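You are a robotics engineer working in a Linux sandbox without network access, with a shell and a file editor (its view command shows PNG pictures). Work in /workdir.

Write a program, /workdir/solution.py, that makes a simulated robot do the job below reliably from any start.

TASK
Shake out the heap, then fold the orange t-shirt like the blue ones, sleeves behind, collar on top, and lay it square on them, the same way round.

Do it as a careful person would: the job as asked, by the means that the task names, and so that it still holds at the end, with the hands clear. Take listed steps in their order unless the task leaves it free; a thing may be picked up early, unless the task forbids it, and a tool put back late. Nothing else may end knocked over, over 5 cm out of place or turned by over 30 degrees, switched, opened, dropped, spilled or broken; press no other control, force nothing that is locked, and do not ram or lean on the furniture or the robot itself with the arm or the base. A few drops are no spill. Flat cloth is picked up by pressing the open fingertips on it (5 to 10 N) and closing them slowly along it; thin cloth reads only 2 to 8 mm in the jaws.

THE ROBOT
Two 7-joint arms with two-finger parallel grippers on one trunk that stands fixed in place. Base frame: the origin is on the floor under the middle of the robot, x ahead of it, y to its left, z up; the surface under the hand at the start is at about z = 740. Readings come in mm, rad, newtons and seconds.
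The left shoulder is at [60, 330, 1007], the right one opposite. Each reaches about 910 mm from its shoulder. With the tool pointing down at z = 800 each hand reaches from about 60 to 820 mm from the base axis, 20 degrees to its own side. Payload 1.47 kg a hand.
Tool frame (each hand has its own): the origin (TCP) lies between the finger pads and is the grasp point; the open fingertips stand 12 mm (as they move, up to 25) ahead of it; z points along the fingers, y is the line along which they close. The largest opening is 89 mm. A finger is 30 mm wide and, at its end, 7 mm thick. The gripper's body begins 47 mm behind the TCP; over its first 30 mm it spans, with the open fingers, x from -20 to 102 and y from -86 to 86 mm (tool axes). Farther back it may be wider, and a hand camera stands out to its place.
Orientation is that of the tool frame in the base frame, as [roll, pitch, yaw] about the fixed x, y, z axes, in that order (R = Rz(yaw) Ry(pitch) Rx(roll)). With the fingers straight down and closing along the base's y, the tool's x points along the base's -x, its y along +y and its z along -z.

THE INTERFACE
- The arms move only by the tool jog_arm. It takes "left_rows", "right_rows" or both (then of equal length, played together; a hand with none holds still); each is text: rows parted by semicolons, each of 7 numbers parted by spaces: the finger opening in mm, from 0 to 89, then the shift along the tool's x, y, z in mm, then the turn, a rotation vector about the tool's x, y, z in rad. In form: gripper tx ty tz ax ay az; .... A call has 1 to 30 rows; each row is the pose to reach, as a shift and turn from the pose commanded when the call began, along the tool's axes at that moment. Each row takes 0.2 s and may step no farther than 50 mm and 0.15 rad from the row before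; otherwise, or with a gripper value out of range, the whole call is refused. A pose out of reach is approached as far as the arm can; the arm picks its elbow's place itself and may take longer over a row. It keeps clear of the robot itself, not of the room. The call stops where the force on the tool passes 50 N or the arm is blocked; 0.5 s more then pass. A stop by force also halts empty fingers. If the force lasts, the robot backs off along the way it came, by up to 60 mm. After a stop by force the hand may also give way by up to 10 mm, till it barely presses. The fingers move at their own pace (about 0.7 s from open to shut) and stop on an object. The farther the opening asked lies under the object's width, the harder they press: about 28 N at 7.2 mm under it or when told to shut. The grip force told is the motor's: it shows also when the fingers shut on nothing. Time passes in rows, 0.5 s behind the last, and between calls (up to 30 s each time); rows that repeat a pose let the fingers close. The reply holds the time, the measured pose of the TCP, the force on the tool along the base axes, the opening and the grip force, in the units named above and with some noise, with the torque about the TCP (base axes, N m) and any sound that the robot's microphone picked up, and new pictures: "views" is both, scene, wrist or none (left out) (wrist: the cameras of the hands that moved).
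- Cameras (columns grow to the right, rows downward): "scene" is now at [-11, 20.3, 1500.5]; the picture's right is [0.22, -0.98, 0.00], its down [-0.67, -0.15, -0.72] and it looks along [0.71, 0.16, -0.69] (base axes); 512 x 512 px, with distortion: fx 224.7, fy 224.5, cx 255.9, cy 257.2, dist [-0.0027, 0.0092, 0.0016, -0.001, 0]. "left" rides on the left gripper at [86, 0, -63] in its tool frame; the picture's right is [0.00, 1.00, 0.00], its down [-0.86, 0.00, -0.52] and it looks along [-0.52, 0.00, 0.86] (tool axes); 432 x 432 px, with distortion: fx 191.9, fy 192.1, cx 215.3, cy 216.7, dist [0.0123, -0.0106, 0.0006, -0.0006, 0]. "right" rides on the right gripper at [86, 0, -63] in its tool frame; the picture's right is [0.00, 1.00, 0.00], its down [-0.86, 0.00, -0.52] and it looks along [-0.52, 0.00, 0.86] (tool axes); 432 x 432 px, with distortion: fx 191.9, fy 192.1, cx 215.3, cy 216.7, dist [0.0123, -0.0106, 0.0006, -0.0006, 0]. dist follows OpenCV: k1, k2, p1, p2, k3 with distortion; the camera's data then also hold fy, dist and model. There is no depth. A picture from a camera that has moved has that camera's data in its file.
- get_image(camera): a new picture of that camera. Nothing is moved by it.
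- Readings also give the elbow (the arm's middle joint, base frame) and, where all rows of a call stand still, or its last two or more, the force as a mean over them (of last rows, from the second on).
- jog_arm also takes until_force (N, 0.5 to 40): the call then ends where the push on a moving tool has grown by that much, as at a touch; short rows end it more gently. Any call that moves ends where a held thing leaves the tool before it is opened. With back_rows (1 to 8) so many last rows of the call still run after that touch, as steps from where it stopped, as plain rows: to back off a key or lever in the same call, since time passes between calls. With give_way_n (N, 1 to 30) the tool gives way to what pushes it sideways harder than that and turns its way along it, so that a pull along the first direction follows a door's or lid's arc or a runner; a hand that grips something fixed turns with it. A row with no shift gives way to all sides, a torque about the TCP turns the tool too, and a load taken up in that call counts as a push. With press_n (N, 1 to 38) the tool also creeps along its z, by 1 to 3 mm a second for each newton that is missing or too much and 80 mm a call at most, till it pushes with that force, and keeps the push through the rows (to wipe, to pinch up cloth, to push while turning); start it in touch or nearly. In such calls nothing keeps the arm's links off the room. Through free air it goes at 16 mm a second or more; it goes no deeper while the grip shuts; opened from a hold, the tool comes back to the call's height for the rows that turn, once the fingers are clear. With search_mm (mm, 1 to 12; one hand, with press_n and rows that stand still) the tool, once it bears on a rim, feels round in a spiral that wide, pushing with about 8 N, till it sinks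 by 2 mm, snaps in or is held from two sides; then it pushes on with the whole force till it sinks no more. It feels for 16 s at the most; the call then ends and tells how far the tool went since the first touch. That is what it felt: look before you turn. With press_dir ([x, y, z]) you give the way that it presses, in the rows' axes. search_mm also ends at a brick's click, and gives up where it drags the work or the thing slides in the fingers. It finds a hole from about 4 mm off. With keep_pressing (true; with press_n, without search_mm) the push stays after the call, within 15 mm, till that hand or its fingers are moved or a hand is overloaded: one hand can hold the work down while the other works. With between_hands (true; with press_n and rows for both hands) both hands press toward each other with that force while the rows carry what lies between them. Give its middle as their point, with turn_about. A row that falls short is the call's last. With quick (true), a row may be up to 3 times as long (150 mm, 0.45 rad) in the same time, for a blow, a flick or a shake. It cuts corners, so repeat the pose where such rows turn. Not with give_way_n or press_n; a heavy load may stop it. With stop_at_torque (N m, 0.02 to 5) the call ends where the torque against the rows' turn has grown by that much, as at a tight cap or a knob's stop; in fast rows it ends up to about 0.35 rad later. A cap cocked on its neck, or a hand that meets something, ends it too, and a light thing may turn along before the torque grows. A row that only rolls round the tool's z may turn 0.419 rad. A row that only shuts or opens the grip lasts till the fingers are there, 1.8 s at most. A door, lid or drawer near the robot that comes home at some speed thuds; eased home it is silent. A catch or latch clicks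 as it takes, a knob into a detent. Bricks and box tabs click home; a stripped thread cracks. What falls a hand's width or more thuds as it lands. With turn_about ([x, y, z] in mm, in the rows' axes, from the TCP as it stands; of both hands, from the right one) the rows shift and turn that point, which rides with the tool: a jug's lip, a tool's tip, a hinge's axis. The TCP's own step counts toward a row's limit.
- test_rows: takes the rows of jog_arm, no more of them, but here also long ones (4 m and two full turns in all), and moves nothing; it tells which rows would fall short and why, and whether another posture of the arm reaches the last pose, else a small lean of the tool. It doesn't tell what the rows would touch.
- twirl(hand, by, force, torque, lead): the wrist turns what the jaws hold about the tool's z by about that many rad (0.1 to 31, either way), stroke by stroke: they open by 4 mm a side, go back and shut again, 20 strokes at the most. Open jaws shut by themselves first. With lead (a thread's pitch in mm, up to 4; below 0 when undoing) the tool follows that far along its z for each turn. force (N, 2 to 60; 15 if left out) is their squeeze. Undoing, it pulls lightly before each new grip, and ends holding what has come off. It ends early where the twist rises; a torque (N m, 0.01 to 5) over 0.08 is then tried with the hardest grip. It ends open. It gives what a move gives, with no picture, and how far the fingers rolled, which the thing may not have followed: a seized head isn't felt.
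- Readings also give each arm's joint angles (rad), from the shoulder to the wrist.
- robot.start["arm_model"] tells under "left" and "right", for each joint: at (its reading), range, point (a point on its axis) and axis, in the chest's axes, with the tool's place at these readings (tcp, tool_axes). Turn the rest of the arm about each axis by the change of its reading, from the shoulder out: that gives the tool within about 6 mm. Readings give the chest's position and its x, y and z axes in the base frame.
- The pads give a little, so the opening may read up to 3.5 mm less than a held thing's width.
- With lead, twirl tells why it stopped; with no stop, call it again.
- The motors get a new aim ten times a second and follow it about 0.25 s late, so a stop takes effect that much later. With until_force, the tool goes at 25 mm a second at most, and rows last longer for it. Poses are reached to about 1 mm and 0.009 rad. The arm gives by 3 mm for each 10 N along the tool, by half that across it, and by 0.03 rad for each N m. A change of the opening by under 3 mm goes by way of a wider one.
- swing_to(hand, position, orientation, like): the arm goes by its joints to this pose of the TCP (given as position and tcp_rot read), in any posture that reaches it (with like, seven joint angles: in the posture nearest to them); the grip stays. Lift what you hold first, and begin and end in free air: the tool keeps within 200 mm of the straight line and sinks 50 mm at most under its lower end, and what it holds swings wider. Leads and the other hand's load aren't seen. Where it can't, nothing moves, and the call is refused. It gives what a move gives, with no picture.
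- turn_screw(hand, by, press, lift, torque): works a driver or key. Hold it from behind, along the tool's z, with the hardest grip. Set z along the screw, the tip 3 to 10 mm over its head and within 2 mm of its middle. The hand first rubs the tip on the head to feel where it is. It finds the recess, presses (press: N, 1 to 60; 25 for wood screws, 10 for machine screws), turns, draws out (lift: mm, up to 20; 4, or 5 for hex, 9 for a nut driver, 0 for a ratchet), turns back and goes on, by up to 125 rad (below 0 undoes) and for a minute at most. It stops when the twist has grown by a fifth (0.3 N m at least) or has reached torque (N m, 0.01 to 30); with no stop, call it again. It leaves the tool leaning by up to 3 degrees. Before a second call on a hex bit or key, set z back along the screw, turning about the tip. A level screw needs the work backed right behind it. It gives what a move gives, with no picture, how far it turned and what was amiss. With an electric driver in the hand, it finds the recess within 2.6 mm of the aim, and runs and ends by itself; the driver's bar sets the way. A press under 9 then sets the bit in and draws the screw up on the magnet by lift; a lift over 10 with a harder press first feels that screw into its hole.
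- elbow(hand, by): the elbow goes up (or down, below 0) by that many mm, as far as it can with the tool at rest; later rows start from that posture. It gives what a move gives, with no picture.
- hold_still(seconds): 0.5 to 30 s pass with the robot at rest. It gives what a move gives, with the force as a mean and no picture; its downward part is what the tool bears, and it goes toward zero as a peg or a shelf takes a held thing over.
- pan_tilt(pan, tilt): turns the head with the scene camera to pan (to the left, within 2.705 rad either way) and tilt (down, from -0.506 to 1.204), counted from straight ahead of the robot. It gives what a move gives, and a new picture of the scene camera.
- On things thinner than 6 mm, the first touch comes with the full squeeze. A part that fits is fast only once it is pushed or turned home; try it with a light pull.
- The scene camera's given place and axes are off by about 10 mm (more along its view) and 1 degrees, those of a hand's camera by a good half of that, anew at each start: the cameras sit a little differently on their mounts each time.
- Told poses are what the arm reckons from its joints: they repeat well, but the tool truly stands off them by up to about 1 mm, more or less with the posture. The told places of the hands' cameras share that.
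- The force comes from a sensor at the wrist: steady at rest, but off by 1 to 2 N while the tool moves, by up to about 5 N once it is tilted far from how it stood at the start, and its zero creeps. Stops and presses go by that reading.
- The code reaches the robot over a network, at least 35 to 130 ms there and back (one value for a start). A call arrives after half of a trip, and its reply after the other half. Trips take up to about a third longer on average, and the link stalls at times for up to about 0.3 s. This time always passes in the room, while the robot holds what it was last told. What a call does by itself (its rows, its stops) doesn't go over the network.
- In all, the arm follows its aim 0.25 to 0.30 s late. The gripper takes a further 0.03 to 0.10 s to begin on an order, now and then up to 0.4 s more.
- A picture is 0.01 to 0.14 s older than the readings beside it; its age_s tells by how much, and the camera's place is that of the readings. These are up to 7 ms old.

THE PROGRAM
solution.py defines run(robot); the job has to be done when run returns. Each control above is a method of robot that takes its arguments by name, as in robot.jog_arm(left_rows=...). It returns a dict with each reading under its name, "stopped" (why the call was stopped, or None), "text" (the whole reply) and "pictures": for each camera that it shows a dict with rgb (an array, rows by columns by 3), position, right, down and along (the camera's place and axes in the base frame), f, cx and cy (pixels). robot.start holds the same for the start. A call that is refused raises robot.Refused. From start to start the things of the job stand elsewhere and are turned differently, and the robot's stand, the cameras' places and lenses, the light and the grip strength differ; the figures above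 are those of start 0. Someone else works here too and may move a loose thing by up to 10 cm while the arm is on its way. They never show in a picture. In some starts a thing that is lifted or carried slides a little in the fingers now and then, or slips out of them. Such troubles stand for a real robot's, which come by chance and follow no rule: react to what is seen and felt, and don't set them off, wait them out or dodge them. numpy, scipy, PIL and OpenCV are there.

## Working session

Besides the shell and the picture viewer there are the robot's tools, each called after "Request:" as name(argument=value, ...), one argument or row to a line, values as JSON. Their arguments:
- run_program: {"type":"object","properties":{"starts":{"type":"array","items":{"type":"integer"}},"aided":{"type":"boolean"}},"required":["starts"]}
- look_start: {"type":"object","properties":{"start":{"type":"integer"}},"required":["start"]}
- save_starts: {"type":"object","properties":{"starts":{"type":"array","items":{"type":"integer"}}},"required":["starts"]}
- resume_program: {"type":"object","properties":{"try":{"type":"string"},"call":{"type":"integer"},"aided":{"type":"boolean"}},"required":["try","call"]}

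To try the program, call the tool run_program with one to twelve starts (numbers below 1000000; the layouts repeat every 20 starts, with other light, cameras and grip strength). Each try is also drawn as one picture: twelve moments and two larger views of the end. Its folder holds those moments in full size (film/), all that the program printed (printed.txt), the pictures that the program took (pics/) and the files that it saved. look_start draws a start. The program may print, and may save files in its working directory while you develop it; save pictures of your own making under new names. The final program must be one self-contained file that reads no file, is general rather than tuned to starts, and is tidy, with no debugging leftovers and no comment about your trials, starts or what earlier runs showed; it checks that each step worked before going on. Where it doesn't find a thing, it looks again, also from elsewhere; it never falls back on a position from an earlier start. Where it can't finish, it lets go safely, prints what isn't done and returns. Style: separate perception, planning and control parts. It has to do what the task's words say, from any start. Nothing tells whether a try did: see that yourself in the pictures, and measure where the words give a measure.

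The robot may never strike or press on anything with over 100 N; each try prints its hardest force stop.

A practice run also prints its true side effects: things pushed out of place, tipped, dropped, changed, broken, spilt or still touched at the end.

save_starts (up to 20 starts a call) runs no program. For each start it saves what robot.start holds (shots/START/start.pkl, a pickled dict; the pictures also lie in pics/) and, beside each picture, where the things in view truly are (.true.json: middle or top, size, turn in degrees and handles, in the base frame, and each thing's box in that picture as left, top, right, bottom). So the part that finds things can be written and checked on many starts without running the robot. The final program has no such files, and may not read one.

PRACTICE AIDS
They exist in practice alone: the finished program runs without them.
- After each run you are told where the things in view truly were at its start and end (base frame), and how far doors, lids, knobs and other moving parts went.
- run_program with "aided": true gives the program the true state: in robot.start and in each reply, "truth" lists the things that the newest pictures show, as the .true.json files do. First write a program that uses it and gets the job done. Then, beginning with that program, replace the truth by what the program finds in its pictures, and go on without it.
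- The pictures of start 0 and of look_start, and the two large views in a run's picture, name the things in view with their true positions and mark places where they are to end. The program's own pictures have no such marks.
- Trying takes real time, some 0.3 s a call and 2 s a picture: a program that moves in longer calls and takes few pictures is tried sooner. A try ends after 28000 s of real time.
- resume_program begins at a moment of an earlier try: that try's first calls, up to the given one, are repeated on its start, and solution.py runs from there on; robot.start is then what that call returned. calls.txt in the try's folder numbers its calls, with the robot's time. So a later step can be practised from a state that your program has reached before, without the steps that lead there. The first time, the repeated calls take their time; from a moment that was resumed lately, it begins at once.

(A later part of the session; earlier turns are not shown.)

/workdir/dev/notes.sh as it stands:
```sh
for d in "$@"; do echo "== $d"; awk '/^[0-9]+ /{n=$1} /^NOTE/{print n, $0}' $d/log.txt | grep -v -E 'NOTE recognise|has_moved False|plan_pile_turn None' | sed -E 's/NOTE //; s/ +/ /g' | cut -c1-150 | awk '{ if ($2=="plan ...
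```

```bash
cd /workdir; cat src/c_map.py src/d_lie.py src/d_pile.py
```

```text
# ---------------------------------------------------------------------------------------
# Perception: the table from above
# ---------------------------------------------------------------------------------------

CELL = 2.0
MAP_ORIGIN = np.array([200.0, -720.0])
MAP_SHAPE = (440, 680)
MAP_XY = MAP_ORIGIN + CELL * np.moveaxis(np.indices(MAP_SHAPE), 0, -1)


def gripper_mask(view):
    """The pixels of a hand camera that its own gripper may hide."""
    below = (np.indices(view.rgb.shape[:2])[0] - view.centre[1]) / view.focal[1]
    plain = is_orange(view.rgb) | is_green(view.rgb) | is_blue(view.rgb)
    other = ndimage.binary_opening(~plain & (below > 0.1), iterations=2)
    mask = ndimage.binary_propagation(below > 0.7, mask=other | (below > 0.7))
    return ndimage.binary_dilation(mask, iterations=3).astype(np.uint8)


def rectify(view, z):
    """The picture laid on the level plane z, and the cells that the camera sees there."""
    points = np.dstack([MAP_XY, np.full(MAP_SHAPE, z)])
    pixels = view.project(points).astype(np.float32)
    seen = (pixels.min(-1) > 1) & (pixels.max(-1) < len(view.rgb) - 2)
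    rgb = cv2.remap(view.rgb, pixels[..., 0], pixels[..., 1], cv2.INTER_LINEAR)
    if view.name in HANDS:
        seen &= cv2.remap(gripper_mask(view), pixels[..., 0], pixels[..., 1], cv2.INTER_NEAREST) == 0
    return rgb, seen


def outline(mask):
    """The outer boundary of the largest blob, as points on the table."""
    contours = cv2.findContours(mask.astype(np.uint8), cv2.RETR_EXTERNAL, cv2.CHAIN_APPROX_NONE)[0]
    if not contours:
        return np.zeros((0, 2))
    return MAP_ORIGIN + CELL * max(contours, key=cv2.contourArea)[:, 0, ::-1]


class TopView:
    """What lies on the table, from one or more views; the earlier views take precedence."""

    def __init__(self, views, z=TABLE_Z + 4):
        self.rgb = np.zeros(MAP_SHAPE + (3,), np.uint8)
        self.seen = np.zeros(MAP_SHAPE, bool)
        for view in views:
            rgb, seen = rectify(view, z)
            self.rgb[seen & ~self.seen] = rgb[seen & ~self.seen]
            self.seen |= seen
        orange = largest_blob(ndimage.binary_opening(is_orange(self.rgb)))
        red, green, _ = channels(self.rgb)
        orange = ndimage.binary_dilation(orange, iterations=3, mask=red > 1.12 * green)
        self.cloth, self.print = orange, np.zeros(MAP_SHAPE, bool)
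        if orange.any():
            hull = cv2.convexHull(np.argwhere(orange)[:, ::-1].astype(np.int32))
            within = cv2.fillConvexPoly(np.zeros(MAP_SHAPE, np.uint8), hull, 1) > 0
            white = within & is_white(self.rgb, np.median(self.rgb[orange][:, 0]))
            white &= ~is_green(self.rgb)
            closed = ndimage.binary_closing(orange | white, iterations=2)
            self.cloth = largest_blob(ndimage.binary_fill_holes(closed))
            self.print = white & ~orange & ndimage.binary_fill_holes(orange)
        self.points = MAP_XY[self.cloth]
        self.outline = outline(self.cloth)
        self.area = len(self.points) * CELL ** 2

    def edge(self, near, outward, span=45, half_width=15):
        """Where the cloth ends, going outward along a finger's track through `near`."""
        along = (self.points - near) @ outward
        track = (abs((self.points - near) @ perp(outward)) < half_width) & (abs(along) < span)
        if track.sum() < 12 or along[track].max() > span - 2 * CELL:
            return None
        return near + outward * (np.sort(along[track])[-3] + CELL / 2)

    def extreme(self, outward, near=None, radius=80):
        """The point of the outline that stands out farthest in a direction."""
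        points = self.outline
        if near is not None and (distance(points, near) < radius).any():
            points = points[distance(points, near) < radius]
        along = points @ outward
        return points[along > along.max() - 2.5].mean(0)

    def deepest(self):
        """The point of the cloth that is farthest from its outline."""
        return self.points[ndimage.distance_transform_edt(self.cloth)[self.cloth].argmax()]


# ---------------------------------------------------------------------------------------
# Perception: the shirt and the pile
# ---------------------------------------------------------------------------------------

NECK, SHOULDER, CUFF_TOP = (52, 0), (171, 52), (253, 98)
CUFF_LOW, ARMPIT, HEM = (213, 191), (171, 191), (171, 484)
HALF_SHIRT = np.array([(20, 10), NECK, (62, 14), SHOULDER, CUFF_TOP, CUFF_LOW, ARMPIT, HEM], float)
SHIRT = np.vstack([HALF_SHIRT, HALF_SHIRT[::-1] * [-1, 1]])
NECKLINE = np.array([(6, 14), (20, 12), (40, 7), (57, 0), (70, 9), (95, 21)], float)
SHIRT_AREA = cv2.contourArea(SHIRT.astype(np.float32))


def draw(polygons, shrink=1):
    """A mask of the map's cells inside any of the polygons."""
    canvas = np.zeros((MAP_SHAPE[0] // shrink, MAP_SHAPE[1] // shrink), np.uint8)
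    for polygon in polygons:
        if len(polygon) > 2:
            cells = (polygon - MAP_ORIGIN)[:, ::-1] / (CELL * shrink)
            cv2.fillPoly(canvas, [np.round(cells * 16).astype(np.int32)], 1, shift=4)
    return canvas > 0


def overlap(a, b):
    return np.count_nonzero(a & b) / max(np.count_nonzero(a | b), 1)


def refine(cost, guess, steps, rounds=150):
    guess = np.asarray(guess, float)
    simplex = np.vstack([guess, guess + np.diag(steps)])
    best = minimize(cost, guess, method='Nelder-Mead',
                    options={'initial_simplex': simplex, 'maxfev': rounds, 'xatol': 0.05})
    return best.fun, best.x


def fit_outline(mask, polygon, angles, within=True):
    """The frame in which a polygon covers a mask best `within` a region, and how well it does."""
    middle = MAP_XY[mask].mean(0)
    moments = cv2.moments(polygon.astype(np.float32))
    centroid = np.array([moments['m10'], moments['m01']]) / moments['m00']

    def frame(x):
        return Frame(Frame(x[:2], x[2]).world(-centroid), x[2])

    def cost(x):
        return -overlap(mask & within, draw([frame(x).world(polygon)]) & within)

    guesses = sorted((np.r_[middle, angle] for angle in angles), key=cost)[:2]
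    score, best = min((refine(cost, guess, [8, 8, 0.06]) for guess in guesses), key=lambda r: r[0])
    return frame(best), -score


Lie = namedtuple('Lie', 'kind corners')
Lie.__doc__ = "Two free corners of the shirt, of the kind 'hem' or 'cuffs'."


def fold_along(a, b, stays):
    """The shirt's outline when folded along a-b, with the side of the point `stays` left in place."""
    normal = unit(perp(b - a))
    normal *= np.sign((stays - a) @ normal)
    sheet = Frame((400, 0), 0)
    cells = sheet.local(MAP_XY[draw([sheet.world(SHIRT)])])
    cells -= 2 * np.minimum((cells - a) @ normal, 0)[:, None] * normal
    mask = np.zeros(MAP_SHAPE, bool)
    mask[tuple(np.round((sheet.world(cells) - MAP_ORIGIN) / CELL).astype(int).T)] = True
    border = sheet.local(outline(ndimage.binary_closing(mask, iterations=2)))
    return cv2.approxPolyDP(border.astype(np.float32), 3, True)[:, 0].astype(float)


def patterns():
    """The outlines that the shirt takes when laid down from two of its corners.

    Each comes with the corners to go on by, and with whether the body lies plain in it.
    """
    flip = np.array([-1.0, 1.0])
    hem, cuffs = Lie('hem', np.array([HEM, HEM * flip])), Lie('cuffs', np.array([CUFF_TOP, CUFF_TOP * flip]))
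    yield SHIRT, hem, True
    for held, other, stays, lie in (
            (CUFF_TOP, CUFF_TOP, HEM, hem), (CUFF_LOW, CUFF_LOW, HEM, hem),
            (CUFF_TOP, CUFF_LOW, HEM, hem), (CUFF_TOP, SHOULDER, HEM, hem),
            (HEM, NECK, HEM * flip, hem), (HEM, SHOULDER, HEM * flip, hem),
            (HEM, CUFF_TOP, CUFF_TOP, cuffs)):
        shape = fold_along(np.array(held, float), other * flip, stays)
        yield shape, lie, stays is HEM
        if held != other:
            yield shape * flip, lie, stays is HEM


def evenly(curve, step=4.0):
    """Points at even steps along a curve, as complex numbers."""
    length = np.r_[0, np.cumsum(distance(curve[1:], curve[:-1]))]
    return np.interp(np.linspace(0, length[-1], round(length[-1] / step) + 1), length, curve @ [1, 1j])


def ripples(curves):
    """How far the points of each curve lie to its side, with its overall bend played down."""
    chords = curves[:, -1:] - curves[:, :1]
    aside = np.imag((curves - curves[:, :1]) * np.conj(chords)) / np.maximum(abs(chords), 1)
    bends = np.vander(np.linspace(-1, 1, curves.shape[1]), 4)
    return aside - 0.8 * aside @ (bends @ np.linalg.pinv(bends))


def find_cuffs(top):
    """The sleeves' tips, found along the outline from the notch of the neck; None without one."""
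    border = ndimage.gaussian_filter1d(top.outline, 1.5, axis=0, mode='wrap')
    border = evenly(np.vstack([border, border[:1]]))[:-1]
    if np.imag(np.conj(border) * np.roll(border, -1)).sum() < 0:
        border = border[::-1]
    notch = evenly(np.vstack([NECKLINE[::-1] * [-1, 1], NECKLINE]))
    stretches = np.array([np.roll(border, len(notch) // 2 - i)[:len(notch)] for i in range(len(border))])
    misfit = np.std(ripples(stretches) - ripples(notch[None]), axis=1)
    if misfit.min() > 1.8:
        return None
    border = np.roll(border, -misfit.argmin())
    chords = np.roll(border, -12) - np.roll(border, 12)
    bulge = -np.imag((border - np.roll(border, 12)) * np.conj(chords)) / np.maximum(abs(chords), 1)
    tips = [border[steps[bulge[steps].argmax()]] for steps in (np.arange(45, 85), -np.arange(45, 85))]
    return [np.array([tip.real, tip.imag]) for tip in tips]


def recognise(top):
    """Pairs of corners to lift the shirt by, the surest first; a mere heap has none."""
    if top.area < 0.45 * SHIRT_AREA:
        return []
    fits = [(*fit_outline(top.cloth, shape, np.arange(0, 2 * np.pi, 0.25)), lie, plain)
            for shape, lie, plain in patterns()]
    frame, score, (kind, corners), plain = max(fits, key=lambda fit: fit[1] + 0.04 * (fit[2].kind == 'cuffs'))
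    outward = {'hem': (1, 1), 'cuffs': (1, -0.3)}[kind]
    fitted = Lie(kind, [top.extreme(frame.u * outward[0] * np.sign(corner[0]) + frame.v * outward[1],
                                    frame.world(corner)) for corner in corners])
    cuffs = find_cuffs(top)
    lies = [Lie('cuffs', cuffs)] if cuffs else []
    if score > 0.84:
        lies.insert(0 if plain else 1, fitted)
    return lies


def shows_print(top):
    return np.count_nonzero(top.print) * CELL ** 2 > 700


def find_neck(top, frame):
    """The point between both tips of the collar, which are sought near where `frame` has them."""
    return np.mean([top.extreme(0.1 * side * frame.u - frame.v, frame.world((side * NECK[0], 0)), 35)
                    for side in (1, -1)], 0)


def shoulder_drop(top, frame):
    """How far below the neck the cloth begins on the lower of the two shoulders."""
    u, v = frame.local(top.points).T
    return max(v[abs(u - shoulder) < 5].min(initial=1000) for shoulder in (-115, 115))


def find_laid_out(top, hem):
    """The frame of the shirt that trails from the middle of its raised hem, and how well it fits."""
    frame, score = fit_outline(top.cloth, SHIRT, [0], MAP_XY[..., 0] < hem[0] - 120)
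    neck = find_neck(top, frame)
    return Frame(neck, heading(hem - neck)), score


def find_half_folded(top, frame):
    """The frame of the shirt that is folded in half, square to its fold, and its length."""
    border = frame.local(top.outline)
    fold = border[(abs(border[:, 0]) < 130) & (border[:, 1] > 170)]
    if len(fold) < 50:
        return frame, 0
    frame = Frame(frame.origin, frame.angle - np.arctan(np.polyfit(*fold.T, 1)[0]))
    u, v = frame.local(top.points).T
    neck, end = np.percentile(v[abs(u) < 100], [0.1, 99.5])
    middle = np.percentile(u[v > end - 40], [0.5, 99.5]).mean()
    return Frame(frame.world((middle, neck)), frame.angle), end - neck


def find_crease(top, frame, side):
    """How far from the middle line a turned-over side ends, or None if that is hidden."""
    u, v = frame.local(top.outline).T
    edge = top.outline[(abs(v - 95) < 35) & (abs(side * u - 135) < 50)]
    beyond = np.round((edge + side * frame.u * 12 - MAP_ORIGIN) / CELL).astype(int)
    edge = edge[is_green(top.rgb)[tuple(beyond.T)]]
    return side * frame.local(edge)[:, 0].mean() if len(edge) > 10 else None


Packet = namedtuple('Packet', 'frame width length fill')
Packet.__doc__ = 'A folded shirt: `frame` is at the middle of its collar edge, with v towards its fold.'


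def bounding_box(points, angle):
    """The middle, angle and size of the tightest rectangle whose v axis is near `angle`."""
    def extent(turn, spare):
        return np.percentile(Frame((0, 0), turn).local(points), [spare, 100 - spare], axis=0)

    angle = min(angle + np.arange(-0.3, 0.3, 0.01), key=lambda turn: np.diff(extent(turn, 1), axis=0).prod())
    low, high = extent(angle, 0.05)
    return Frame((0, 0), angle).world((low + high) / 2), angle, high - low + CELL


def find_packet(top, angle):
    middle, angle, (width, length) = bounding_box(top.points, angle)
    return Packet(Frame(middle - direction(angle) * length / 2, angle), width, length, top.area / (width * length))


Pile = namedtuple('Pile', 'frame width length top print outline')
Pile.__doc__ = """The top shirt of the pile: `frame` is at its middle, with v towards its collar.

`top` is the height of its print; the print's middle and the outline are given in that frame.
"""


def colour_blob(view, colour, z):
    """The picture laid on the plane z, the cells seen there, and the shirt of that colour or None."""
    rgb, seen = rectify(view, z)
    mask = colour(rgb) & seen
    blob = ndimage.binary_dilation(largest_blob(ndimage.binary_opening(mask, iterations=2)), iterations=6, mask=mask)
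    return rgb, seen, blob if blob.sum() * CELL ** 2 > 15000 else None


def pile_masks(view, colour, z):
    """A folded shirt and the frame of its print, or None if they are not wholly in view."""
    rgb, seen, blob = colour_blob(view, colour, z)
    if blob is None:
        return None
    hull = draw([cv2.convexHull(MAP_XY[blob].astype(np.float32))[:, 0]])
    paleness = channels(rgb).min(0)
    white = hull & (paleness > (np.median(paleness[blob]) + np.percentile(paleness[hull], 97)) / 2)
    shirt = ndimage.binary_fill_holes(ndimage.binary_closing(blob | white, iterations=2))
    patch = largest_blob(ndimage.binary_opening(ndimage.binary_fill_holes(white), iterations=6))
    if not patch.any() or not seen[ndimage.binary_dilation(shirt, iterations=3)].all():
        return None
    return shirt, patch


def find_pile(views, colour):
    """The pile's top shirt from two views, whose parallax gives its height; None if it is hidden."""
    level = TABLE_Z + 55
    masks = [pile_masks(view, colour, level) for view in views]
    if None in masks:
        return None
    spots = [MAP_XY[patch].mean(0) for _, patch in masks]
    slopes = [(view.position[:2] - spot) / (view.position[2] - level) for view, spot in zip(views, spots)]
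    closing = slopes[0] - slopes[1]
    top = level + (spots[1] - spots[0]) @ closing / (closing @ closing)
    masks = [pile_masks(view, colour, top - 14) for view in views]
    if None in masks:
        return None
    shirt, patch = masks[0][0] & masks[1][0], MAP_XY[masks[0][1] | masks[1][1]]
    if not shirt.any():
        return None
    up = np.linalg.eigh(np.cov(patch.T))[1][:, 0]
    up *= np.sign(up @ (MAP_XY[shirt].mean(0) - patch.mean(0)))
    middle, angle, size = bounding_box(MAP_XY[shirt], heading(up))
    frame = Frame(middle, angle)
    return Pile(frame, *size, top, frame.local(patch.mean(0)), frame.local(outline(shirt)))


def bulge(shirt):
    """How far anything stands out from the two sides and the fold of a folded shirt."""
    u, v = shirt.outline.T
    sides = abs(v + 20) < 0.35 * shirt.length
    edges = ((u, sides & (u > 0)), (-u, sides & (u < 0)), (-v, (abs(u) < 0.4 * shirt.width) & (v < 0)))
    return max(out.max() - np.median(out[edge]) if edge.any() else np.inf for out, edge in edges)


def find_fault(shirt, pile):
    """What keeps the shirt that was laid on the pile from being neat, or None."""
    size, wanted = np.array([shirt.width, shirt.length]), np.array([pile.width, pile.length])
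    border = pile.frame.local(shirt.frame.world(shirt.outline))
    shift = shirt.print - pile.print - (0, (shirt.length - pile.length) / 2)
    faults = {
        'is not of the size of the blue ones': abs(size - wanted).max() > 21,
        'is not square on the pile': (abs(np.r_[border.min(0) + wanted / 2, border.max(0) - wanted / 2]).max() > 21
                                      or abs(wrap(shirt.frame.angle - pile.frame.angle)) > 0.12),
        'is not a rectangle': cv2.contourArea(shirt.outline.astype(np.float32)) < 0.86 * size.prod(),
        'has something sticking out': bulge(shirt) > 14,
        'does not show its collar in the middle': abs(shift[0]) > 18 or abs(shift[1]) > 25,
        'is not smooth': shirt.top - pile.top > 48}
    return next((fault for fault, found in faults.items() if found), None)


def has_moved(pile, view):
    """Whether blue cloth shows outside the place where the pile was."""
    rgb, seen = rectify(view, pile.top - 14)
    blue = abs(pile.frame.local(MAP_XY[ndimage.binary_opening(is_blue(rgb) & seen)]))
    beyond = (blue - [pile.width / 2, pile.length / 2]).max(1)
    return np.count_nonzero((beyond > 15) & (beyond < 110)) * CELL ** 2 > 800
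```

```bash
cd /workdir; cat src/b_camera.py; ls dev; cat dev/go.sh dev/full.py dev/hooks.py 2>/dev/null
```

```text
# ---------------------------------------------------------------------------------------
# Perception: cameras
# ---------------------------------------------------------------------------------------

class View:
    """One picture with its camera; `fix` is the turn and shift of the camera on its mount."""

    def __init__(self, name, picture, fix=(0,) * 6):
        self.name, self.rgb = name, picture['rgb']
        axes = np.array([picture['right'], picture['down'], picture['along']], float).T
        self.position = np.asarray(picture['position'], float) + axes @ np.asarray(fix[3:], float)
        self.axes = axes @ Rotation.from_rotvec(fix[:3]).as_matrix()
        self.focal = np.array([picture['f'], picture.get('fy', picture['f'])])
        self.centre = np.array([picture['cx'], picture['cy']])
        self.dist = np.asarray(picture.get('dist', [0] * 5), float)

    def slopes(self, points):
        """Tangents of the angles to the right of and below the optical axis."""
        local = (np.asarray(points, float) - self.position) @ self.axes
        return np.clip(local[..., :2] / np.maximum(local[..., 2:], 1e-3), -1.7, 1.7)

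    def project(self, points):
        x, y = np.moveaxis(self.slopes(points), -1, 0)
        k1, k2, p1, p2, k3 = self.dist
        r2 = x * x + y * y
        gain = 1 + r2 * (k1 + r2 * (k2 + r2 * k3))
        bent = np.stack([x * gain + 2 * p1 * x * y + p2 * (r2 + 2 * x * x),
                         y * gain + 2 * p2 * x * y + p1 * (r2 + 2 * y * y)], -1)
        return bent * self.focal + self.centre

    def rays(self, pixels):
        normal = ((np.asarray(pixels, float) - self.centre) / self.focal).reshape(-1, 1, 2)
        slopes = cv2.undistortPoints(normal, np.eye(3), self.dist).reshape(-1, 2)
        return np.c_[slopes, np.ones(len(slopes))] @ self.axes.T


def channels(rgb):
    return np.moveaxis(rgb.astype(np.float32), -1, 0)


def is_orange(rgb):
    r, g, b = channels(rgb)
    return (r > 1.25 * g) & (r > 1.6 * b) & (r > 45) & (g > 0.9 * b)


def is_green(rgb):
    r, g, b = channels(rgb)
    return (g - 0.7 * r - 0.3 * b > 0.12 * g) & (g > 0.93 * b) & (g > 12)


def is_blue(rgb):
    r, g, b = channels(rgb)
    return (b > 1.2 * g) & (b > 1.45 * r) & (b > 35)


def is_white(rgb, cloth_red):
    """The print's white, judged against the brightness of the cloth round it."""
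    r, g, b = channels(rgb)
    return (b > 0.62 * r) & (g > 0.72 * r) & (r > 0.62 * cloth_red)


def largest_blob(mask):
    labels, count = ndimage.label(mask)
    if count == 0:
        return mask
    return labels == 1 + np.argmax(np.bincount(labels.ravel())[1:])


def table_rim(rgb):
    """Sub-pixel points on the outline of the green table top."""
    smooth = cv2.GaussianBlur(rgb.astype(np.float32), (0, 0), 0.8)
    greenness = smooth @ np.array([-0.7, 1.0, -0.3], np.float32)
    mask = cv2.morphologyEx(is_green(smooth).astype(np.uint8), cv2.MORPH_OPEN, np.ones((5, 5)))
    offsets = np.arange(-4, 4.1, 0.5)
    found = [np.zeros((0, 2))]
    for contour in cv2.findContours(mask, cv2.RETR_EXTERNAL, cv2.CHAIN_APPROX_NONE)[0]:
        points = contour[:, 0].astype(float)
        if len(points) < 200:
            continue
        normals = (np.roll(points, -5, 0) - np.roll(points, 5, 0))[:, ::-1] * [-1, 1]
        normals /= np.linalg.norm(normals, axis=1, keepdims=True) + 1e-9
        inside = (points.min(1) > 6) & (points.max(1) < len(mask) - 7)
        points, normals = points[inside][::3], normals[inside][::3]
        probes = points[:, None] + normals[:, None] * offsets[:, None]
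        profile = ndimage.map_coordinates(greenness, [probes[..., 1], probes[..., 0]], order=1)
        inner, outer = profile[:, :3].mean(1), profile[:, -3:].mean(1)
        clean = (inner > 8) & (outer < 0.4 * inner) & (outer > -0.5 * inner)
        share = (profile - outer[:, None])[clean] / (inner - outer)[clean, None]
        found.append(points[clean] + normals[clean] * (0.5 * share.sum(1) - 4.25)[:, None])
    return np.vstack(found)


def calibrate(views):
    """Mounting errors of all cameras, from the table's outline being one flat rectangle.

    Returns the fix of each camera and the table's near, far, right and left edge.
    """
    names = HANDS + ('scene',)
    spread = np.array([[0.008] * 3 + [4, 4, 8]] * 2 + [[0.014] * 3 + [8, 8, 16]])
    rims = [(view, table_rim(view.rgb)) for view in views]
    rims = [(view, view.rays(rim) @ view.axes) for view, rim in rims if len(rim) > 10]

    def on_table(x):
        fixes = dict(zip(names, x[:18].reshape(3, 6) * spread))
        points, pixel = [], []
        for view, local in rims:
            fix = fixes[view.name]
            rays = local @ (view.axes @ Rotation.from_rotvec(fix[:3]).as_matrix()).T
            eye = view.position + view.axes @ fix[3:]
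            fall = np.maximum(-rays[:, 2], 0.05)
            depth = (eye[2] - TABLE_Z) / fall
            points.append(eye[:2] + rays[:, :2] * depth[:, None])
            pixel.append(depth * np.linalg.norm(rays, axis=1) / fall / view.focal[0])
        along = direction(x[22])
        return np.vstack(points) @ np.array([along, perp(along)]).T, np.concatenate(pixel)

    points, _ = on_table(np.zeros(23))
    edges = []
    for axis in (0, 1):
        low, high = np.percentile(points[:, axis], [0.5, 99.5])
        edges += [np.median(points[abs(points[:, axis] - end) < 45, axis]) for end in (low, high)]
    x = np.r_[np.zeros(18), edges, 0]
    for gate in (40, 15, 6):
        points, pixel = on_table(x)
        gaps = abs(points[:, [0, 0, 1, 1]] - x[18:22])
        edge = gaps.argmin(1)
        near = np.flatnonzero(gaps.min(1) < gate * np.maximum(1, pixel / 3))

        def residuals(x):
            miss = (on_table(x)[0][near, edge[near] // 2] - x[18 + edge[near]]) / pixel[near]
            soft = gate / 8
            robust = np.sign(miss) * soft * np.sqrt(np.log1p((miss / soft) ** 2))
            return np.r_[robust, 0.8 * x[:18], (x[18:22] - edges) / 200, x[22] / 0.2]

        x = least_squares(residuals, x, x_scale=np.r_[np.ones(18), [5] * 4, 0.005], max_nfev=15).x
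    return dict(zip(names, x[:18].reshape(3, 6) * spread)), x[18:22]


cal
calib.py
carry.py
core.py
crease.py
crease2.py
e1.py
e10.py
e11.py
e12.py
e13.py
e14.py
e15.py
e16.py
e17.py
e2.py
e20.py
e21.py
e22.py
e23.py
e24.py
e25.py
e26.py
e27.py
e28.py
e3.py
e4.py
e5.py
e6.py
e7.py
e8.py
e9.py
events.sh
fake.py
fake2.py
finals.py
folds.py
full.py
go.sh
grips.py
hh.py
hooks.py
kin.py
lay.py
lg.sh
lib0.py
lib1.py
mont.py
neck.py
notes.sh
piles.pkl
piles.py
raw.py
rec.py
rec2.py
seq.py
spreads.py
sub.py
t_cal.py
topview.py
tpile.py
tv.py
v1.py
v2.py
v3.py
v4.py
cd /workdir; cat src/*.py dev/hooks.py dev/$1.py > solution.py; python3 -m pyflakes solution.py 2>/dev/null | head; python3 -c "import solution"; date
PATIENCE=300
CACHED=False
_run=run
def run(robot):
    _run(robot)
import pickle, time, os, builtins
def log(*a):
    with open('log.txt','a') as f: builtins.print(*a,file=f)
np.set_printoptions(suppress=True,precision=1,linewidth=200)
STD=('time_s','left_','right_','chest','head','left joints','right joints','truth')
class Spy:
    def __init__(s,r): s.r=r; s.start=r.start; s.Refused=r.Refused; s.n=0; s.t0=time.time(); s.hands=None; s.tee=None; s.truth=None
    def __getattr__(s,name):
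        f=getattr(s.r,name)
        def call(**k):
            rep=f(**k); s.n+=1
            import sys
            fr=sys._getframe(1);st=[]
            while fr and len(st)<4:
                if fr.f_code.co_name not in('move','view','glance','carry','<listcomp>','<dictcomp>','<genexpr>','g_','succeeds','attempt','<lambda>'): st.append(fr.f_code.co_name)
                if fr.f_code.co_name=='run': break
                fr=fr.f_back
            if name=='get_image':
                c=k['camera'];s.truth=rep.get('truth')
                pickle.dump(dict(rep['pictures'][c],name=c,truth=rep.get('truth'),fix=s.hands.fixes[c] if s.hands else np.zeros(6),tag='/'.join(st)),open(f'{s.n:03d}_{c}.pkl','wb'))
                t=[t for t in rep.get('truth') or [] if 'orange' in t['name']]
                s.tee=t[0] if t else s.tee
                log(s.n,'pic',c,'/'.join(st[:3]),*([t[0]['own_corners'],t[0]['neck'],t[0]['lies_open']] if t else []))
            elif 'left_position' in rep:
                def tip(h): return np.round(np.array(rep[h+'_position'])+Rotation.from_euler('xyz',rep[h+'_tcp_rot']).apply([0,0,25])).astype(int).tolist()
                log(s.n,f"[{time.time()-s.t0:.0f}s sim {rep['time_s']:.1f}]",'/'.join(st[:3]),*[f"{h[0]}:{tip(h)} w{rep[h+'_width']} F{rep[h+'_ft_force']} j{np.array(rep[h+'_joint angles'])}" for h in HANDS if name!='jog_arm' or h+'_rows' in k],*[x[:140] for x in rep['text'].split('\n') if not x.startswith(STD)])
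            else: log(s.n,name,rep['text'][:400])
            return rep
        return call
def dev_hands(robot,cached=True):
    spy=Spy(robot);hands=Hands(spy);spy.hands=hands
    pic=robot.get_image(camera='scene')['pictures']['scene'];spy.n+=1
    fn=f"/workdir/dev/cal/{pic['f']:.2f}_{pic['cx']:.2f}.pkl"
    if cached and os.path.exists(fn): hands.fixes,hands.table=pickle.load(open(fn,'rb'))
    else:
        hands.calibrate()
        try: pickle.dump((hands.fixes,hands.table),open(fn,'wb'))
        except Exception as e: log('nosave',e)
    log('cal',hands.table,{k:np.r_[v[:3]*1000,v[3:]] for k,v in hands.fixes.items()})
    return hands
def note(*a): log('NOTE',*[round(float(x),3) if isinstance(x,float) else x for x in a])
CACHED=True
_init=Job.__init__
def _dev_init(self,robot):
    _init(self,robot);self.hands=dev_hands(robot,CACHED);self.arms=self.hands.arms
Job.__init__=_dev_init
def print(*a):
    builtins.print(*a);note('PRINT',*a)
def logged(name,fmt,owner=None):
    f=getattr(owner,name) if owner else globals()[name]
    def g_(*a,**k):
        r=f(*a,**k)
        try: note(name,*(fmt(r,*a) if r is not None else [None]))
        except Exception as e: note(name,'ERR',e)
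        return r
    if owner: setattr(owner,name,g_)
    else: globals()[name]=g_
fr_=lambda f:(f.origin,float(f.angle))
logged('recognise',lambda r,top:(top.area,[(l.kind,np.round(l.corners).tolist()) for l in r]))
logged('plan_lift',lambda r,*a:r[:1])
logged('find_laid_out',lambda r,top,hem:(*fr_(r[0]),'fit',r[1],'drop',shoulder_drop(top,r[0]),'print',shows_print(top)))
logged('find_half_folded',lambda r,*a:(*fr_(r[0]),r[1]))
logged('find_packet',lambda r,*a:(*fr_(r.frame),*r[1:]))
logged('find_pile',lambda r,*a:(*fr_(r.frame),np.array(r[1:4]),r.print,'bulge',bulge(r),'fill',cv2.contourArea(r.outline.astype(np.float32))/r.width/r.length))
def _edges(r,shirt,pile):
    b=pile.frame.local(shirt.frame.world(shirt.outline));w=np.array([pile.width,pile.length])/2
    return r,'edges',b.min(0)+w,b.max(0)-w,wrap(shirt.frame.angle-pile.frame.angle)
_ff=find_fault
def find_fault(shirt,pile):
    r=_ff(shirt,pile);note('find_fault',*_edges(r,shirt,pile));return r
logged('find_crease',lambda r,*a:[r])
_off=Arms.is_off
def _is_off(s,h):
    r=_off(s,h)
    if r: log('  off',h,s.state[h][:3]-s.tip(h),(s.rotation[h].inv()*s.turn(h)).as_rotvec()*1000)
    return r
Arms.is_off=_is_off
logged('has_moved',lambda r,*a:[r])
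logged('plan_pile_turn',lambda r,p:(*fr_(r),r.angle-p.frame.angle))
logged('tighten',lambda r,*a:[r],Span)
```

```bash
cd /workdir/dev; cat folds.py; cat crease2.py; cat finals.py; sh notes.sh ../runs/036_* 2>/dev/null | head -150
```

```text
from core import *
import re
ims=[]
for r in sys.argv[1:]:
    for f in sorted(glob.glob(r+'/*.pkl')):
        v=load(f)
        if 'look_at_folds' in v.tag:
            t=TopView([v],748);m=(t.points.max(0)+t.points.min(0))/2
            c=Canvas(v,(m[0]-150,m[0]+150,m[1]-280,m[1]+280),1.8,748,f.split('runs/')[-1][:-4].replace('start',''));c.truth(v);ims.append(cv2.resize(c.im,(311,167)))
        if 'fold_side' in v.tag and os.environ.get('CLOSE'): ims.append(cv2.resize(v.rgb,(311,311))[72:239])
sheet(ims,int(os.environ.get('COLS',6)))
from core import *
import re
rows=[]
for r in sys.argv[1:]:
    L=open(r+'/log.txt').read().split('\n');frame=None;cur=None
    for i,l in enumerate(L):
        if l.startswith('NOTE find_half_folded'):
            n=[float(x) for x in re.findall(r'-?[\d.]+',l[21:])];frame=Frame(n[:2],n[2]);rec={}
        if l.startswith('NOTE find_crease'): rec[cur]['c']=float(l.split()[-1].replace('None','nan'))
        m=re.match(r'(\d+) pic (\w+) (\S+)',l)
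        if m and m[3].startswith('look/look_at_folds/stack') and len(rec)==2:
            f=f'{r}/{int(m[1]):03d}_{m[2]}.pkl';t=TopView([load(f)],752);u,vv=frame.local(t.points).T
            for h,s in (('l',1),('r',-1)):
                e=[(s*u[abs(vv-k)<6]).max() for k in (70,130,225)];d=rec[h]
                rows.append((f[8:-9].replace('start',''),h,d['held'],d['w'],d['c'],(d['held']+d['end'])/2,*e))
            rec={}
        m=re.match(r'(\d+) \[.*?\] (\S+) ([lr]):\[(.*?)\] w([\d.]+)',l)
        if m and 'fold_side' in m[2]:
            cur=m[3];p=frame.local(np.array(eval(m[4]))[:2])*[1 if m[3]=='l' else -1,1]
            if m[2].startswith('pinch_once'): rec[cur]=dict(held=p[0],w=float(m[5]))
            if re.match('(reach/)?fold_side',m[2]): rec[cur]['end']=p[0]
print('run hand held w crease mid | u70 u130 u225')
for x in sorted(rows,key=lambda x:x[2]): print(x[0],x[1],*[f'{a:6.1f}' for a in x[2:]],'  d100 %.0f d225 %.0f'%((x[6]+x[7])/2-x[5],x[8]-x[5]))
# finals.py runs... : packet before pick-up, laid shirt, with measures
from core import *
import re
ims=[]
for r in sys.argv[1:]:
    L=open(r+'/log.txt').read().split('\n');last=[];pile=None
    for l in L:
        m=re.match(r'(\d+) pic (\w+)',l)
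        if m: last.append(f'{r}/{int(m[1]):03d}_{m[2]}.pkl')
        if l.startswith('NOTE find_packet') or l.startswith('NOTE find_fault') or (os.environ.get('HALF') and l.startswith('NOTE find_half')):
            z=795 if 'fault' in l else 752
            v=load(last[-1]);t=TopView([v],z);m=(t.points.max(0)+t.points.min(0))/2;R=175 if 'half' not in l else 270
            c=Canvas(v,(m[0]-R,m[0]+R,m[1]-R,m[1]+R),R/175*1.15,z,last[-1].split('runs/')[-1][:-4].replace('start',''));c.truth(v);ims.append(cv2.resize(c.im,(304,304)))
sheet(ims,int(os.environ.get('COLS',6)))
== ../runs/036_start172
|20:None 489 |57:None 579 |99:cuffs 537 |115:hem 362 368 146 find_laid_out [373. 105.] -0.011 fit 0.946 drop 33.788 print False
153 find_half_folded [373.2 111. ] -0.039 255.46
159 find_crease 107.402
171 find_crease None
183 find_pile [ 466.3 -338.8] 0.079 [215.9 239.7 773.1] [ 3.5 -37.3] bulge 6.849 fill 0.899
186 find_packet [373.3 119.7] -0.049 233.908 255.072 0.921
209 find_pile [ 468. -340.] 0.092 [228.9 241.1 807.4] [ 1.3 -23.3] bulge 6.1 fill 0.914
209 find_fault None edges [-6.9 0.1] [4.8 6. ] 0.013
== ../runs/036_start173
|20:None 29 PRINT Setback: the cloth slipped out of the fingers.
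|35:None 583 |80:cuffs 560 |96:hem 362 364 127 find_laid_out [390.5 77.5] 0.05 fit 0.933 drop 29.065 print False
135 find_half_folded [384.4 79.7] 0.034 251.256
141 find_crease 107.173
153 find_crease 108.86
163 find_pile [ 651.9 -325.5] -0.077 [211.9 234.6 777.7] [ 4.6 -37.1] bulge 6.693 fill 0.895
163 plan_pile_turn [ 647.8 -276.3] 0.243 0.32
175 find_pile [ 643. -282.8] 0.283 [211.6 232.1 774.3] [ 4.4 -39.6] bulge 9.595 fill 0.894
178 find_packet [382.5 74.1] -0.006 251.926 256.918 0.876
178 PRINT Setback: the folds are askew.
|184:None 459 |221:None 238 PRINT Setback: the cloth is not where it was.
239 PRINT Not done: the orange t-shirt does not lie neatly folded on the pile.
252 find_pile [ 652.8 -324.3] -0.018 [220.6 230. 776.6] [ -1.3 -40.5] bulge 14.872 fill 0.857
== ../runs/036_start174
|20:None 582 |57:cuffs 542 |73:hem 365 87 find_laid_out [410.3 127.4] -0.064 fit 0.949 drop 20.578 print False
94 find_half_folded [405.9 100.7] -0.008 246.126
100 find_crease 113.953
112 find_crease 118.97
122 find_pile [ 617.6 -405. ] 0.086 [216.8 239.6 775. ] [ 5. -37.7] bulge 6.418 fill 0.899
122 plan_pile_turn [ 607.9 -362.8] 0.366 0.28
133 find_pile [ 601.7 -371.5] 0.388 [214.4 238.6 775.3] [ 4.4 -37.3] bulge 6.061 fill 0.905
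136 find_packet [403.4 98.8] -0.018 248.951 253.828 0.919
160 find_pile [ 609.6 -365.7] 0.42 [238.7 261.6 804.7] [ -0.8 -18.8] bulge 15.95 fill 0.847
160 find_fault is not of the size of the blue ones edges [-7.8 -5.5] [11.8 25.3] 0.032
160 PRINT Setback: the shirt is not of the size of the blue ones.
|177:None 578 |214:cuffs 491 |231:hem 362 371 270 find_laid_out [412.3 121. ] -0.049 fit 0.932 drop 9.089 print False
277 find_half_folded [405.4 116.5] -0.028 249.429
283 find_crease 115.794
295 find_crease None
305 find_pile [ 601.6 -371.7] 0.386 [213.8 238.2 777.4] [ 4.2 -37.6] bulge 6.025 fill 0.904
308 find_packet [394. 117.9] -0.028 240.645 260.843 0.922
333 find_pile [ 601.1 -365.3] 0.387 [219.7 242.1 816.4] [ -0.5 -22.5] bulge 4.588 fill 0.904
333 find_fault None edges [2.9 0.1] [8.9 5.4] 0.001
347 find_pile [ 606.2 -401.4] 0.032 [216.8 241.9 818.9] [ -0.3 -20.7] bulge 5.252 fill 0.908
== ../runs/036_start175
|21:None 569 |58:None 584 |100:cuffs 547 |117:hem 352 367 150 find_laid_out [404.7 86.5] 0.031 fit 0.908 drop 16.71 print False
158 find_half_folded [396.7 85.2] 0.017 248.203
164 find_crease 109.335
176 find_crease 129.669
186 find_pile [ 606.2 -436.3] -0.133 [212.5 231.4 777.1] [ 4.4 -40. ] bulge 12.159 fill 0.87
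186 plan_pile_turn [ 599.3 -366. ] 0.327 0.46
197 find_pile [ 587.8 -372.6] 0.379 [210.9 231.6 778.1] [ 4.6 -39.6] bulge 11.643 fill 0.875
200 find_packet [394.8 84.5] -0.003 238.508 250.228 0.941
223 find_pile [ 591.8 -366.2] -2.763 [246.8 242.9 807.6] [-0.3 0.7] bulge 8.446 fill 0.909
223 find_fault is not of the size of the blue ones edges [-13.9 0.8] [22.9 12.8] 3.141
223 PRINT Setback: the shirt is not of the size of the blue ones.
224 PRINT Not done: the orange t-shirt does not lie neatly folded on the pile.
235 find_pile [ 594.9 -430. ] 2.927 [241.5 240.4 809.2] [-2.3 0.1] bulge 8.444 fill 0.921
236 PRINT Setback: the hand could not get beside the pile.
237 PRINT Not done: the pile may not be turned back to how it stood.
== ../runs/036_start176
|21:None 585 |60:cuffs 556 |76:hem 361 90 find_laid_out [412.7 76.6] 0.055 fit 0.961 drop 23.175 print False
96 find_half_folded [402.4 77. ] 0.043 247.955
102 find_crease 115.803
114 find_crease 114.471
124 find_pile [ 563.8 -374.6] -0.24 [213.1 237.7 776.3] [ 4.4 -37.9] bulge 6.275 fill 0.897
124 plan_pile_turn [ 567.9 -328.4] 0.06 0.3
135 find_pile [ 559.2 -333.7] 0.095 [211.5 236.2 778.2] [ 5. -37.4] bulge 6.609 fill 0.901
138 find_packet [402. 85.6] 0.003 258.005 252.695 0.922
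138 PRINT Setback: the folds are askew.
|144:None 152 PRINT Setback: the cloth slipped out of the fingers.
|158:None 168 PRINT Setback: the cloth slipped out of the fingers.
|174:None 554 |211:None 507 |250:None 549 |287:hem 432 470 |305:None 553 |344:hem 355 363 find_laid_out [457.2 116.5] -0.043 fit 0.647 drop 89.629 print False
352 371 PRINT Setback: the shirt does not shake out.
372 PRINT Not done: the orange t-shirt does not lie neatly folded on the pile.
385 find_pile [ 553.3 -376.1] -0.278 [211.9 237.5 776.9] [ 5.8 -37.7] bulge 6.599 fill 0.897
== ../runs/036_start177
|20:None 557 |57:cuffs 542 |75:hem 356 89 find_laid_out [413.1 80.2] 0.079 fit 0.951 drop 17.685 print False
96 find_half_folded [400. 85.6] 0.054 248.06
102 find_crease 119.105
114 find_crease 116.737
124 find_pile [ 573.5 -313.1] -0.288 [213.9 238.4 776.7] [ 5.8 -37.6] bulge 6.134 fill 0.901
124 plan_pile_turn [ 579.5 -279.6] -0.068 0.22
135 find_pile [ 572.4 -282.7] -0.051 [214.6 238.1 775.9] [ 4.1 -37.6] bulge 7.159 fill 0.9
138 find_packet [402.1 86.3] 0.044 264.125 247.826 0.927
138 PRINT Setback: the folds are askew.
|144:None 579 |181:hem 427 438 |204:None 552 |242:cuffs 457 |258:hem 356 287 PRINT Setback: the hand could not get over the cloth.
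288 PRINT Not done: the orange t-shirt does not lie neatly folded on the pile.
300 find_pile [ 565.3 -310. ] -0.287 [214. 238.5 775.9] [ 6. -37.6] bulge 5.384 fill 0.905
== ../runs/036_start178
|20:None 582 |57:cuffs 510 |73:hem 360 353 107 find_laid_out [390.5 83.5] 0.063 fit 0.939 drop 34.539 print False
114 find_half_folded [382.7 75.9] 0.059 254.768
120 find_crease 107.629
132 find_crease None
143 find_pile [ 508.9 -320. ] -0.37 [213. 238.1 775. ] [ 4.9 -37.9] bulge 6.432 fill 0.901
143 plan_pile_turn [ 513.8 -305.3] -0.27 0.1
154 find_pile [ 510.4 -306.6] -0.253 [213. 238.5 774.1] [ 5.8 -37.9] bulge 6.63 fill 0.901
157 find_packet [379.6 77.8] 0.069 220.712 258.295 0.943
182 find_pile [ 512.7 -301.6] -0.193 [205.5 245.1 806.7] [-10.1 -25.7] bulge 7.143 fill 0.917
182 find_fault None edges [ 3.3 -0.8] [2.5 9.7] 0.06
== ../runs/036_start179
|21:None 527 |58:None 555 |95:hem 419 421 |113:None 556 |158:hem 360 350 195 find_laid_out [387.3 108. ] -0.018 fit 0.952 drop 28.683 print False
203 find_half_folded [387.6 103.6] 0.006 244.275
209 find_crease 109.633
221 find_crease 108.204
231 find_pile [ 496.1 -376.3] -0.426 [213.4 239. 774. ] [ 6.4 -37.5] bulge 5.77 fill 0.903
231 plan_pile_turn [ 508.4 -334.8] -0.146 0.28
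242 find_pile [ 500.2 -336.7] -0.124 [214.1 238.8 773.5] [ 4.9 -37.5] bulge 6.881 fill 0.901
245 find_packet [381.8 101.8] -0.014 231.97 254.52 0.936
268 find_pile [ 496.7 -335.7] -0.103 [209.7 244.7 812.1] [ 2.7 -27.4] bulge 9.921 fill 0.869
268 find_fault None edges [ 0.6 -8.6] [-3.4 1.9] 0.021
282 find_pile [ 484.2 -370. ] -0.467 [210.4 246. 812. ] [ 4.1 -28. ] bulge 9.389 fill 0.863
== ../runs/036_start180
|22:None 559 |59:None 579 |97:cuffs 564 |115:hem 368 130 find_laid_out [411.4 90.7] 0.022 fit 0.924 drop 17.011 print False
136 find_half_folded [396.3 87.8] 0.005 259.462
142 find_crease 117.708
154 find_crease 118.171
165 find_pile [ 638.8 -402.6] -0.035 [212.2 238.4 778.5] [ 6.7 -36.7] bulge 3.69 fill 0.905
165 plan_pile_turn [ 628.6 -341.9] 0.365 0.4
177 find_pile [ 623.4 -348.1] 0.396 [218.1 242.7 769.2] [ 3.9 -38.4] bulge 7.742 fill 0.9
180 find_packet [395.9 89.2] 0.015 258.016 261.425 0.919
180 PRINT Setback: the folds are askew.
|186:None 583 |223:cuffs 539 |240:hem 370 254 find_laid_out [416.4 97.3] 0.006 fit 0.923 drop 12.335 print False
260 find_half_folded [408. 91.] -0.0 246.0
266 find_crease 117.629
278 find_crease 112.371
288 find_pile [ 621.7 -350. ] 0.394 [214.2 238.5 776.8] [ 3.6 -37.5] bulge 7.496 fill 0.9
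291 find_packet [407. 90.] -0.0 270.0 246.0 0.928
291 PRINT Setback: the folds are askew.
292 PRINT Not done: the orange t-shirt does not lie neatly folded on the pile.
304 find_pile [ 625.9 -401.4] -0.06 [213.9 239.6 775.7] [ 5.4 -37.6] bulge 6.279 fill 0.903
== ../runs/036_start181
|20:None 486 |62:None 437 |101:None 543 |139:hem 357 153 find_laid_out [399.9 105.5] 0.006 fit 0.957 drop 25.422 print False
159 find_half_folded [397.3 97.5] 0.017 247.986
165 find_crease 116.968
177 find_crease None
187 find_pile [ 622.3 -329. ] 0.31 [214.9 237. 776.4] [ 3. -38.] bulge 6.872 fill 0.899
190 find_packet [396.9 120.3] -0.003 258.29 251.529 0.921
190 PRINT Setback: the folds are askew.
191 PRINT Not done: the orange t-shirt does not lie neatly folded on the pile.
== ../runs/036_start182
|21:None 535 |58:None 580 |95:cuffs 491 |111:hem 366 125 find_laid_out [389.5 97. ] 0.007 fit 0.949 drop 31.707 print False
131 find_half_folded [386.6 98.4] 0.011 250.53
137 find_crease 114.742
149 find_crease 114.529
159 find_pile [ 538.9 -482.3] 0.279 [214.1 237.3 777.6] [ 4.7 -37.3] bulge 5.749 fill 0.9
159 plan_pile_turn [ 531.5 -461.9] 0.419 0.14
171 find_pile [ 530. -465.7] 0.425 [214.5 238.3 774.9] [ 4. -37.5] bulge 6.697 fill 0.902
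174 find_packet [386.4 97.5] 0.011 254.129 249.457 0.927
174 PRINT Setback: the folds are askew.
```

```bash
cd /workdir/dev; python3 folds.py ../runs/036_start{173,175,177,183,176,180}; python3 crease2.py ../runs/036_*; sed -n 1,200p core.py
```

```text
run hand held w crease mid | u70 u130 u225
036_174/136 r  171.7    5.6  119.0  108.2  124.2  119.7  119.0   d100 14 d225 11
036_175/200 r  176.3    2.0  129.7   98.8  120.5  121.5  121.0   d100 22 d225 22
036_175/200 l  176.7    5.3  109.3  118.3  113.7  110.7  113.1   d100 -6 d225 -5
036_183/129 r  182.4    4.3  114.5  113.3  119.4  119.8  121.1   d100 6 d225 8
036_173/178 r  183.9    4.9  108.9  119.9  116.3  116.4  133.2   d100 -4 d225 13
036_182/174 r  186.7    4.8  114.5  114.2  127.1  123.9  116.8   d100 11 d225 3
036_179/245 l  187.7    5.2  109.6  118.7  110.0  109.7  107.1   d100 -9 d225 -12
036_180/291 l  188.0    2.9  117.6  112.0  133.0  131.0  123.0   d100 20 d225 11
036_180/180 r  189.4    2.0  118.2  111.9  124.2  124.5  122.9   d100 12 d225 11
036_181/190 l  189.5    5.6  117.0  112.5  147.4  148.4  138.8   d100 35 d225 26
036_172/186 l  189.9    4.4  107.4  119.3  124.0  122.3  117.9   d100 4 d225 -1
036_183/304 r  193.7    4.3    nan  100.1  123.0  121.0  114.2   d100 22 d225 14
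036_180/291 r  194.0    2.9  112.4  117.5  133.0  127.0  121.0   d100 12 d225 4
036_178/157 l  194.1    4.4  107.6  119.2  112.2  112.9  109.3   d100 -7 d225 -10
036_174/308 l  196.0    4.0  115.8  111.9  117.7  119.3  113.7   d100 7 d225 2
036_180/180 l  196.6    4.9  117.7  110.6  129.9  129.6  127.1   d100 19 d225 16
036_174/308 r  201.3    2.3    nan   96.7  114.7  117.0  116.4   d100 19 d225 20
036_178/157 r  201.5    4.4    nan  100.2  104.5  103.8  101.6   d100 4 d225 1
036_173/178 l  204.2    5.7  107.2  118.8  112.1  114.0  108.9   d100 -6 d225 -10
036_183/129 l  206.8    3.2  116.7  111.8  128.8  128.5  123.4   d100 17 d225 12
036_177/138 l  209.1    2.8  119.1  110.6  131.1  125.8  120.7   d100 18 d225 10
036_176/138 l  210.9    3.2  115.8  113.4  130.3  131.6  125.7   d100 18 d225 12
036_177/138 r  216.5    2.1  116.7  111.2  127.8  128.9  131.6   d100 17 d225 20
036_172/186 r  217.5    1.5    nan  100.9  102.2  104.2  110.2   d100 2 d225 9
036_174/136 l  230.3    2.0  114.0  115.3  119.9  120.4  115.1   d100 5 d225 -0
036_176/138 r  237.5    2.1  114.5  115.3  118.3  124.9  117.0   d100 6 d225 2
036_182/174 l  239.3    2.4  114.7  114.3  124.9  124.2  121.2   d100 10 d225 7
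036_183/304 l  240.5    2.0  118.3  110.0  123.3  121.3  116.2   d100 12 d225 6
036_181/190 r  243.6    2.0    nan  100.5  106.8  105.8  105.4   d100 6 d225 5
036_179/245 r  247.3    2.0  108.2  118.3  118.1  118.4  117.0   d100 -0 d225 -1
import glob,pickle,sys,os
exec(''.join(open(f).read() for f in sorted(glob.glob('/workdir/src/*.py'))))
np.set_printoptions(suppress=True,precision=1,linewidth=200)
def load(f):
    p=pickle.load(open(f,'rb'));name=p.get('name') or ('scene' if len(p['rgb'])==512 else 'left')
    v=View(name,p,p.get('fix',np.zeros(6)));v.truth=p.get('truth') or [];v.tag=p.get('tag','');return v
class Canvas:
    def __init__(s,v,box,scale,z=744,label=''):
        s.box,s.s=box,scale;x0,x1,y0,y1=box
        X,Y=np.meshgrid(np.arange(x1,x0,-scale),np.arange(y1,y0,-scale),indexing='ij')
        uv=v.project(np.dstack([X,Y,X*0+z])).astype(np.float32)
        s.im=cv2.remap(v.rgb,uv[...,0],uv[...,1],cv2.INTER_CUBIC)
        for x in range(0,1200,100):
            r=int((x1-x)/scale);cv2.line(s.im,(0,r),(6,r),(255,255,0));cv2.putText(s.im,str(x),(8,r+4),0,0.35,(255,255,0))
        for y in range(-800,800,100):
            c=int((y1-y)/scale);cv2.line(s.im,(c,0),(c,6),(255,255,0));cv2.putText(s.im,str(y),(c-12,18),0,0.35,(255,255,0))
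        cv2.putText(s.im,label,(40,s.im.shape[0]-6),0,0.42,(255,255,255))
    def px(s,P): P=np.atleast_2d(P);return np.c_[(s.box[3]-P[:,1])/s.s,(s.box[1]-P[:,0])/s.s].round().astype(np.int32)
    def poly(s,P,c=(255,255,255)):
        if len(P): cv2.polylines(s.im,[s.px(P)],True,c,1)
    def dot(s,p,t='',c=(0,255,255)):
        q=tuple(int(a) for a in s.px(np.asarray(p)[:2])[0]);cv2.circle(s.im,q,2,c,-1);cv2.putText(s.im,t,(q[0]+4,q[1]),0,0.4,c)
    def truth(s,v):
        for t in v.truth:
            if 'orange' in t['name']:
                for q,n in zip(t['own_corners']+[t['neck']],['h','h','c','c','n']): s.dot(q,n)
def sheet(ims,cols,out='/workdir/pics/a.png'):
    H=max(i.shape[0] for i in ims);W=max(i.shape[1] for i in ims)
    ims=[cv2.copyMakeBorder(i,0,H-i.shape[0]+1,0,W-i.shape[1]+1,0) for i in ims]
    while len(ims)%cols: ims.append(np.zeros_like(ims[0]))
    cv2.imwrite(out,np.vstack([np.hstack(ims[i:i+cols]) for i in range(0,len(ims),cols)])[...,::-1])
```

View /workdir/dev/pics/a.png

```text
The path /workdir/dev/pics/a.png does not exist. Please provide a valid path.
```

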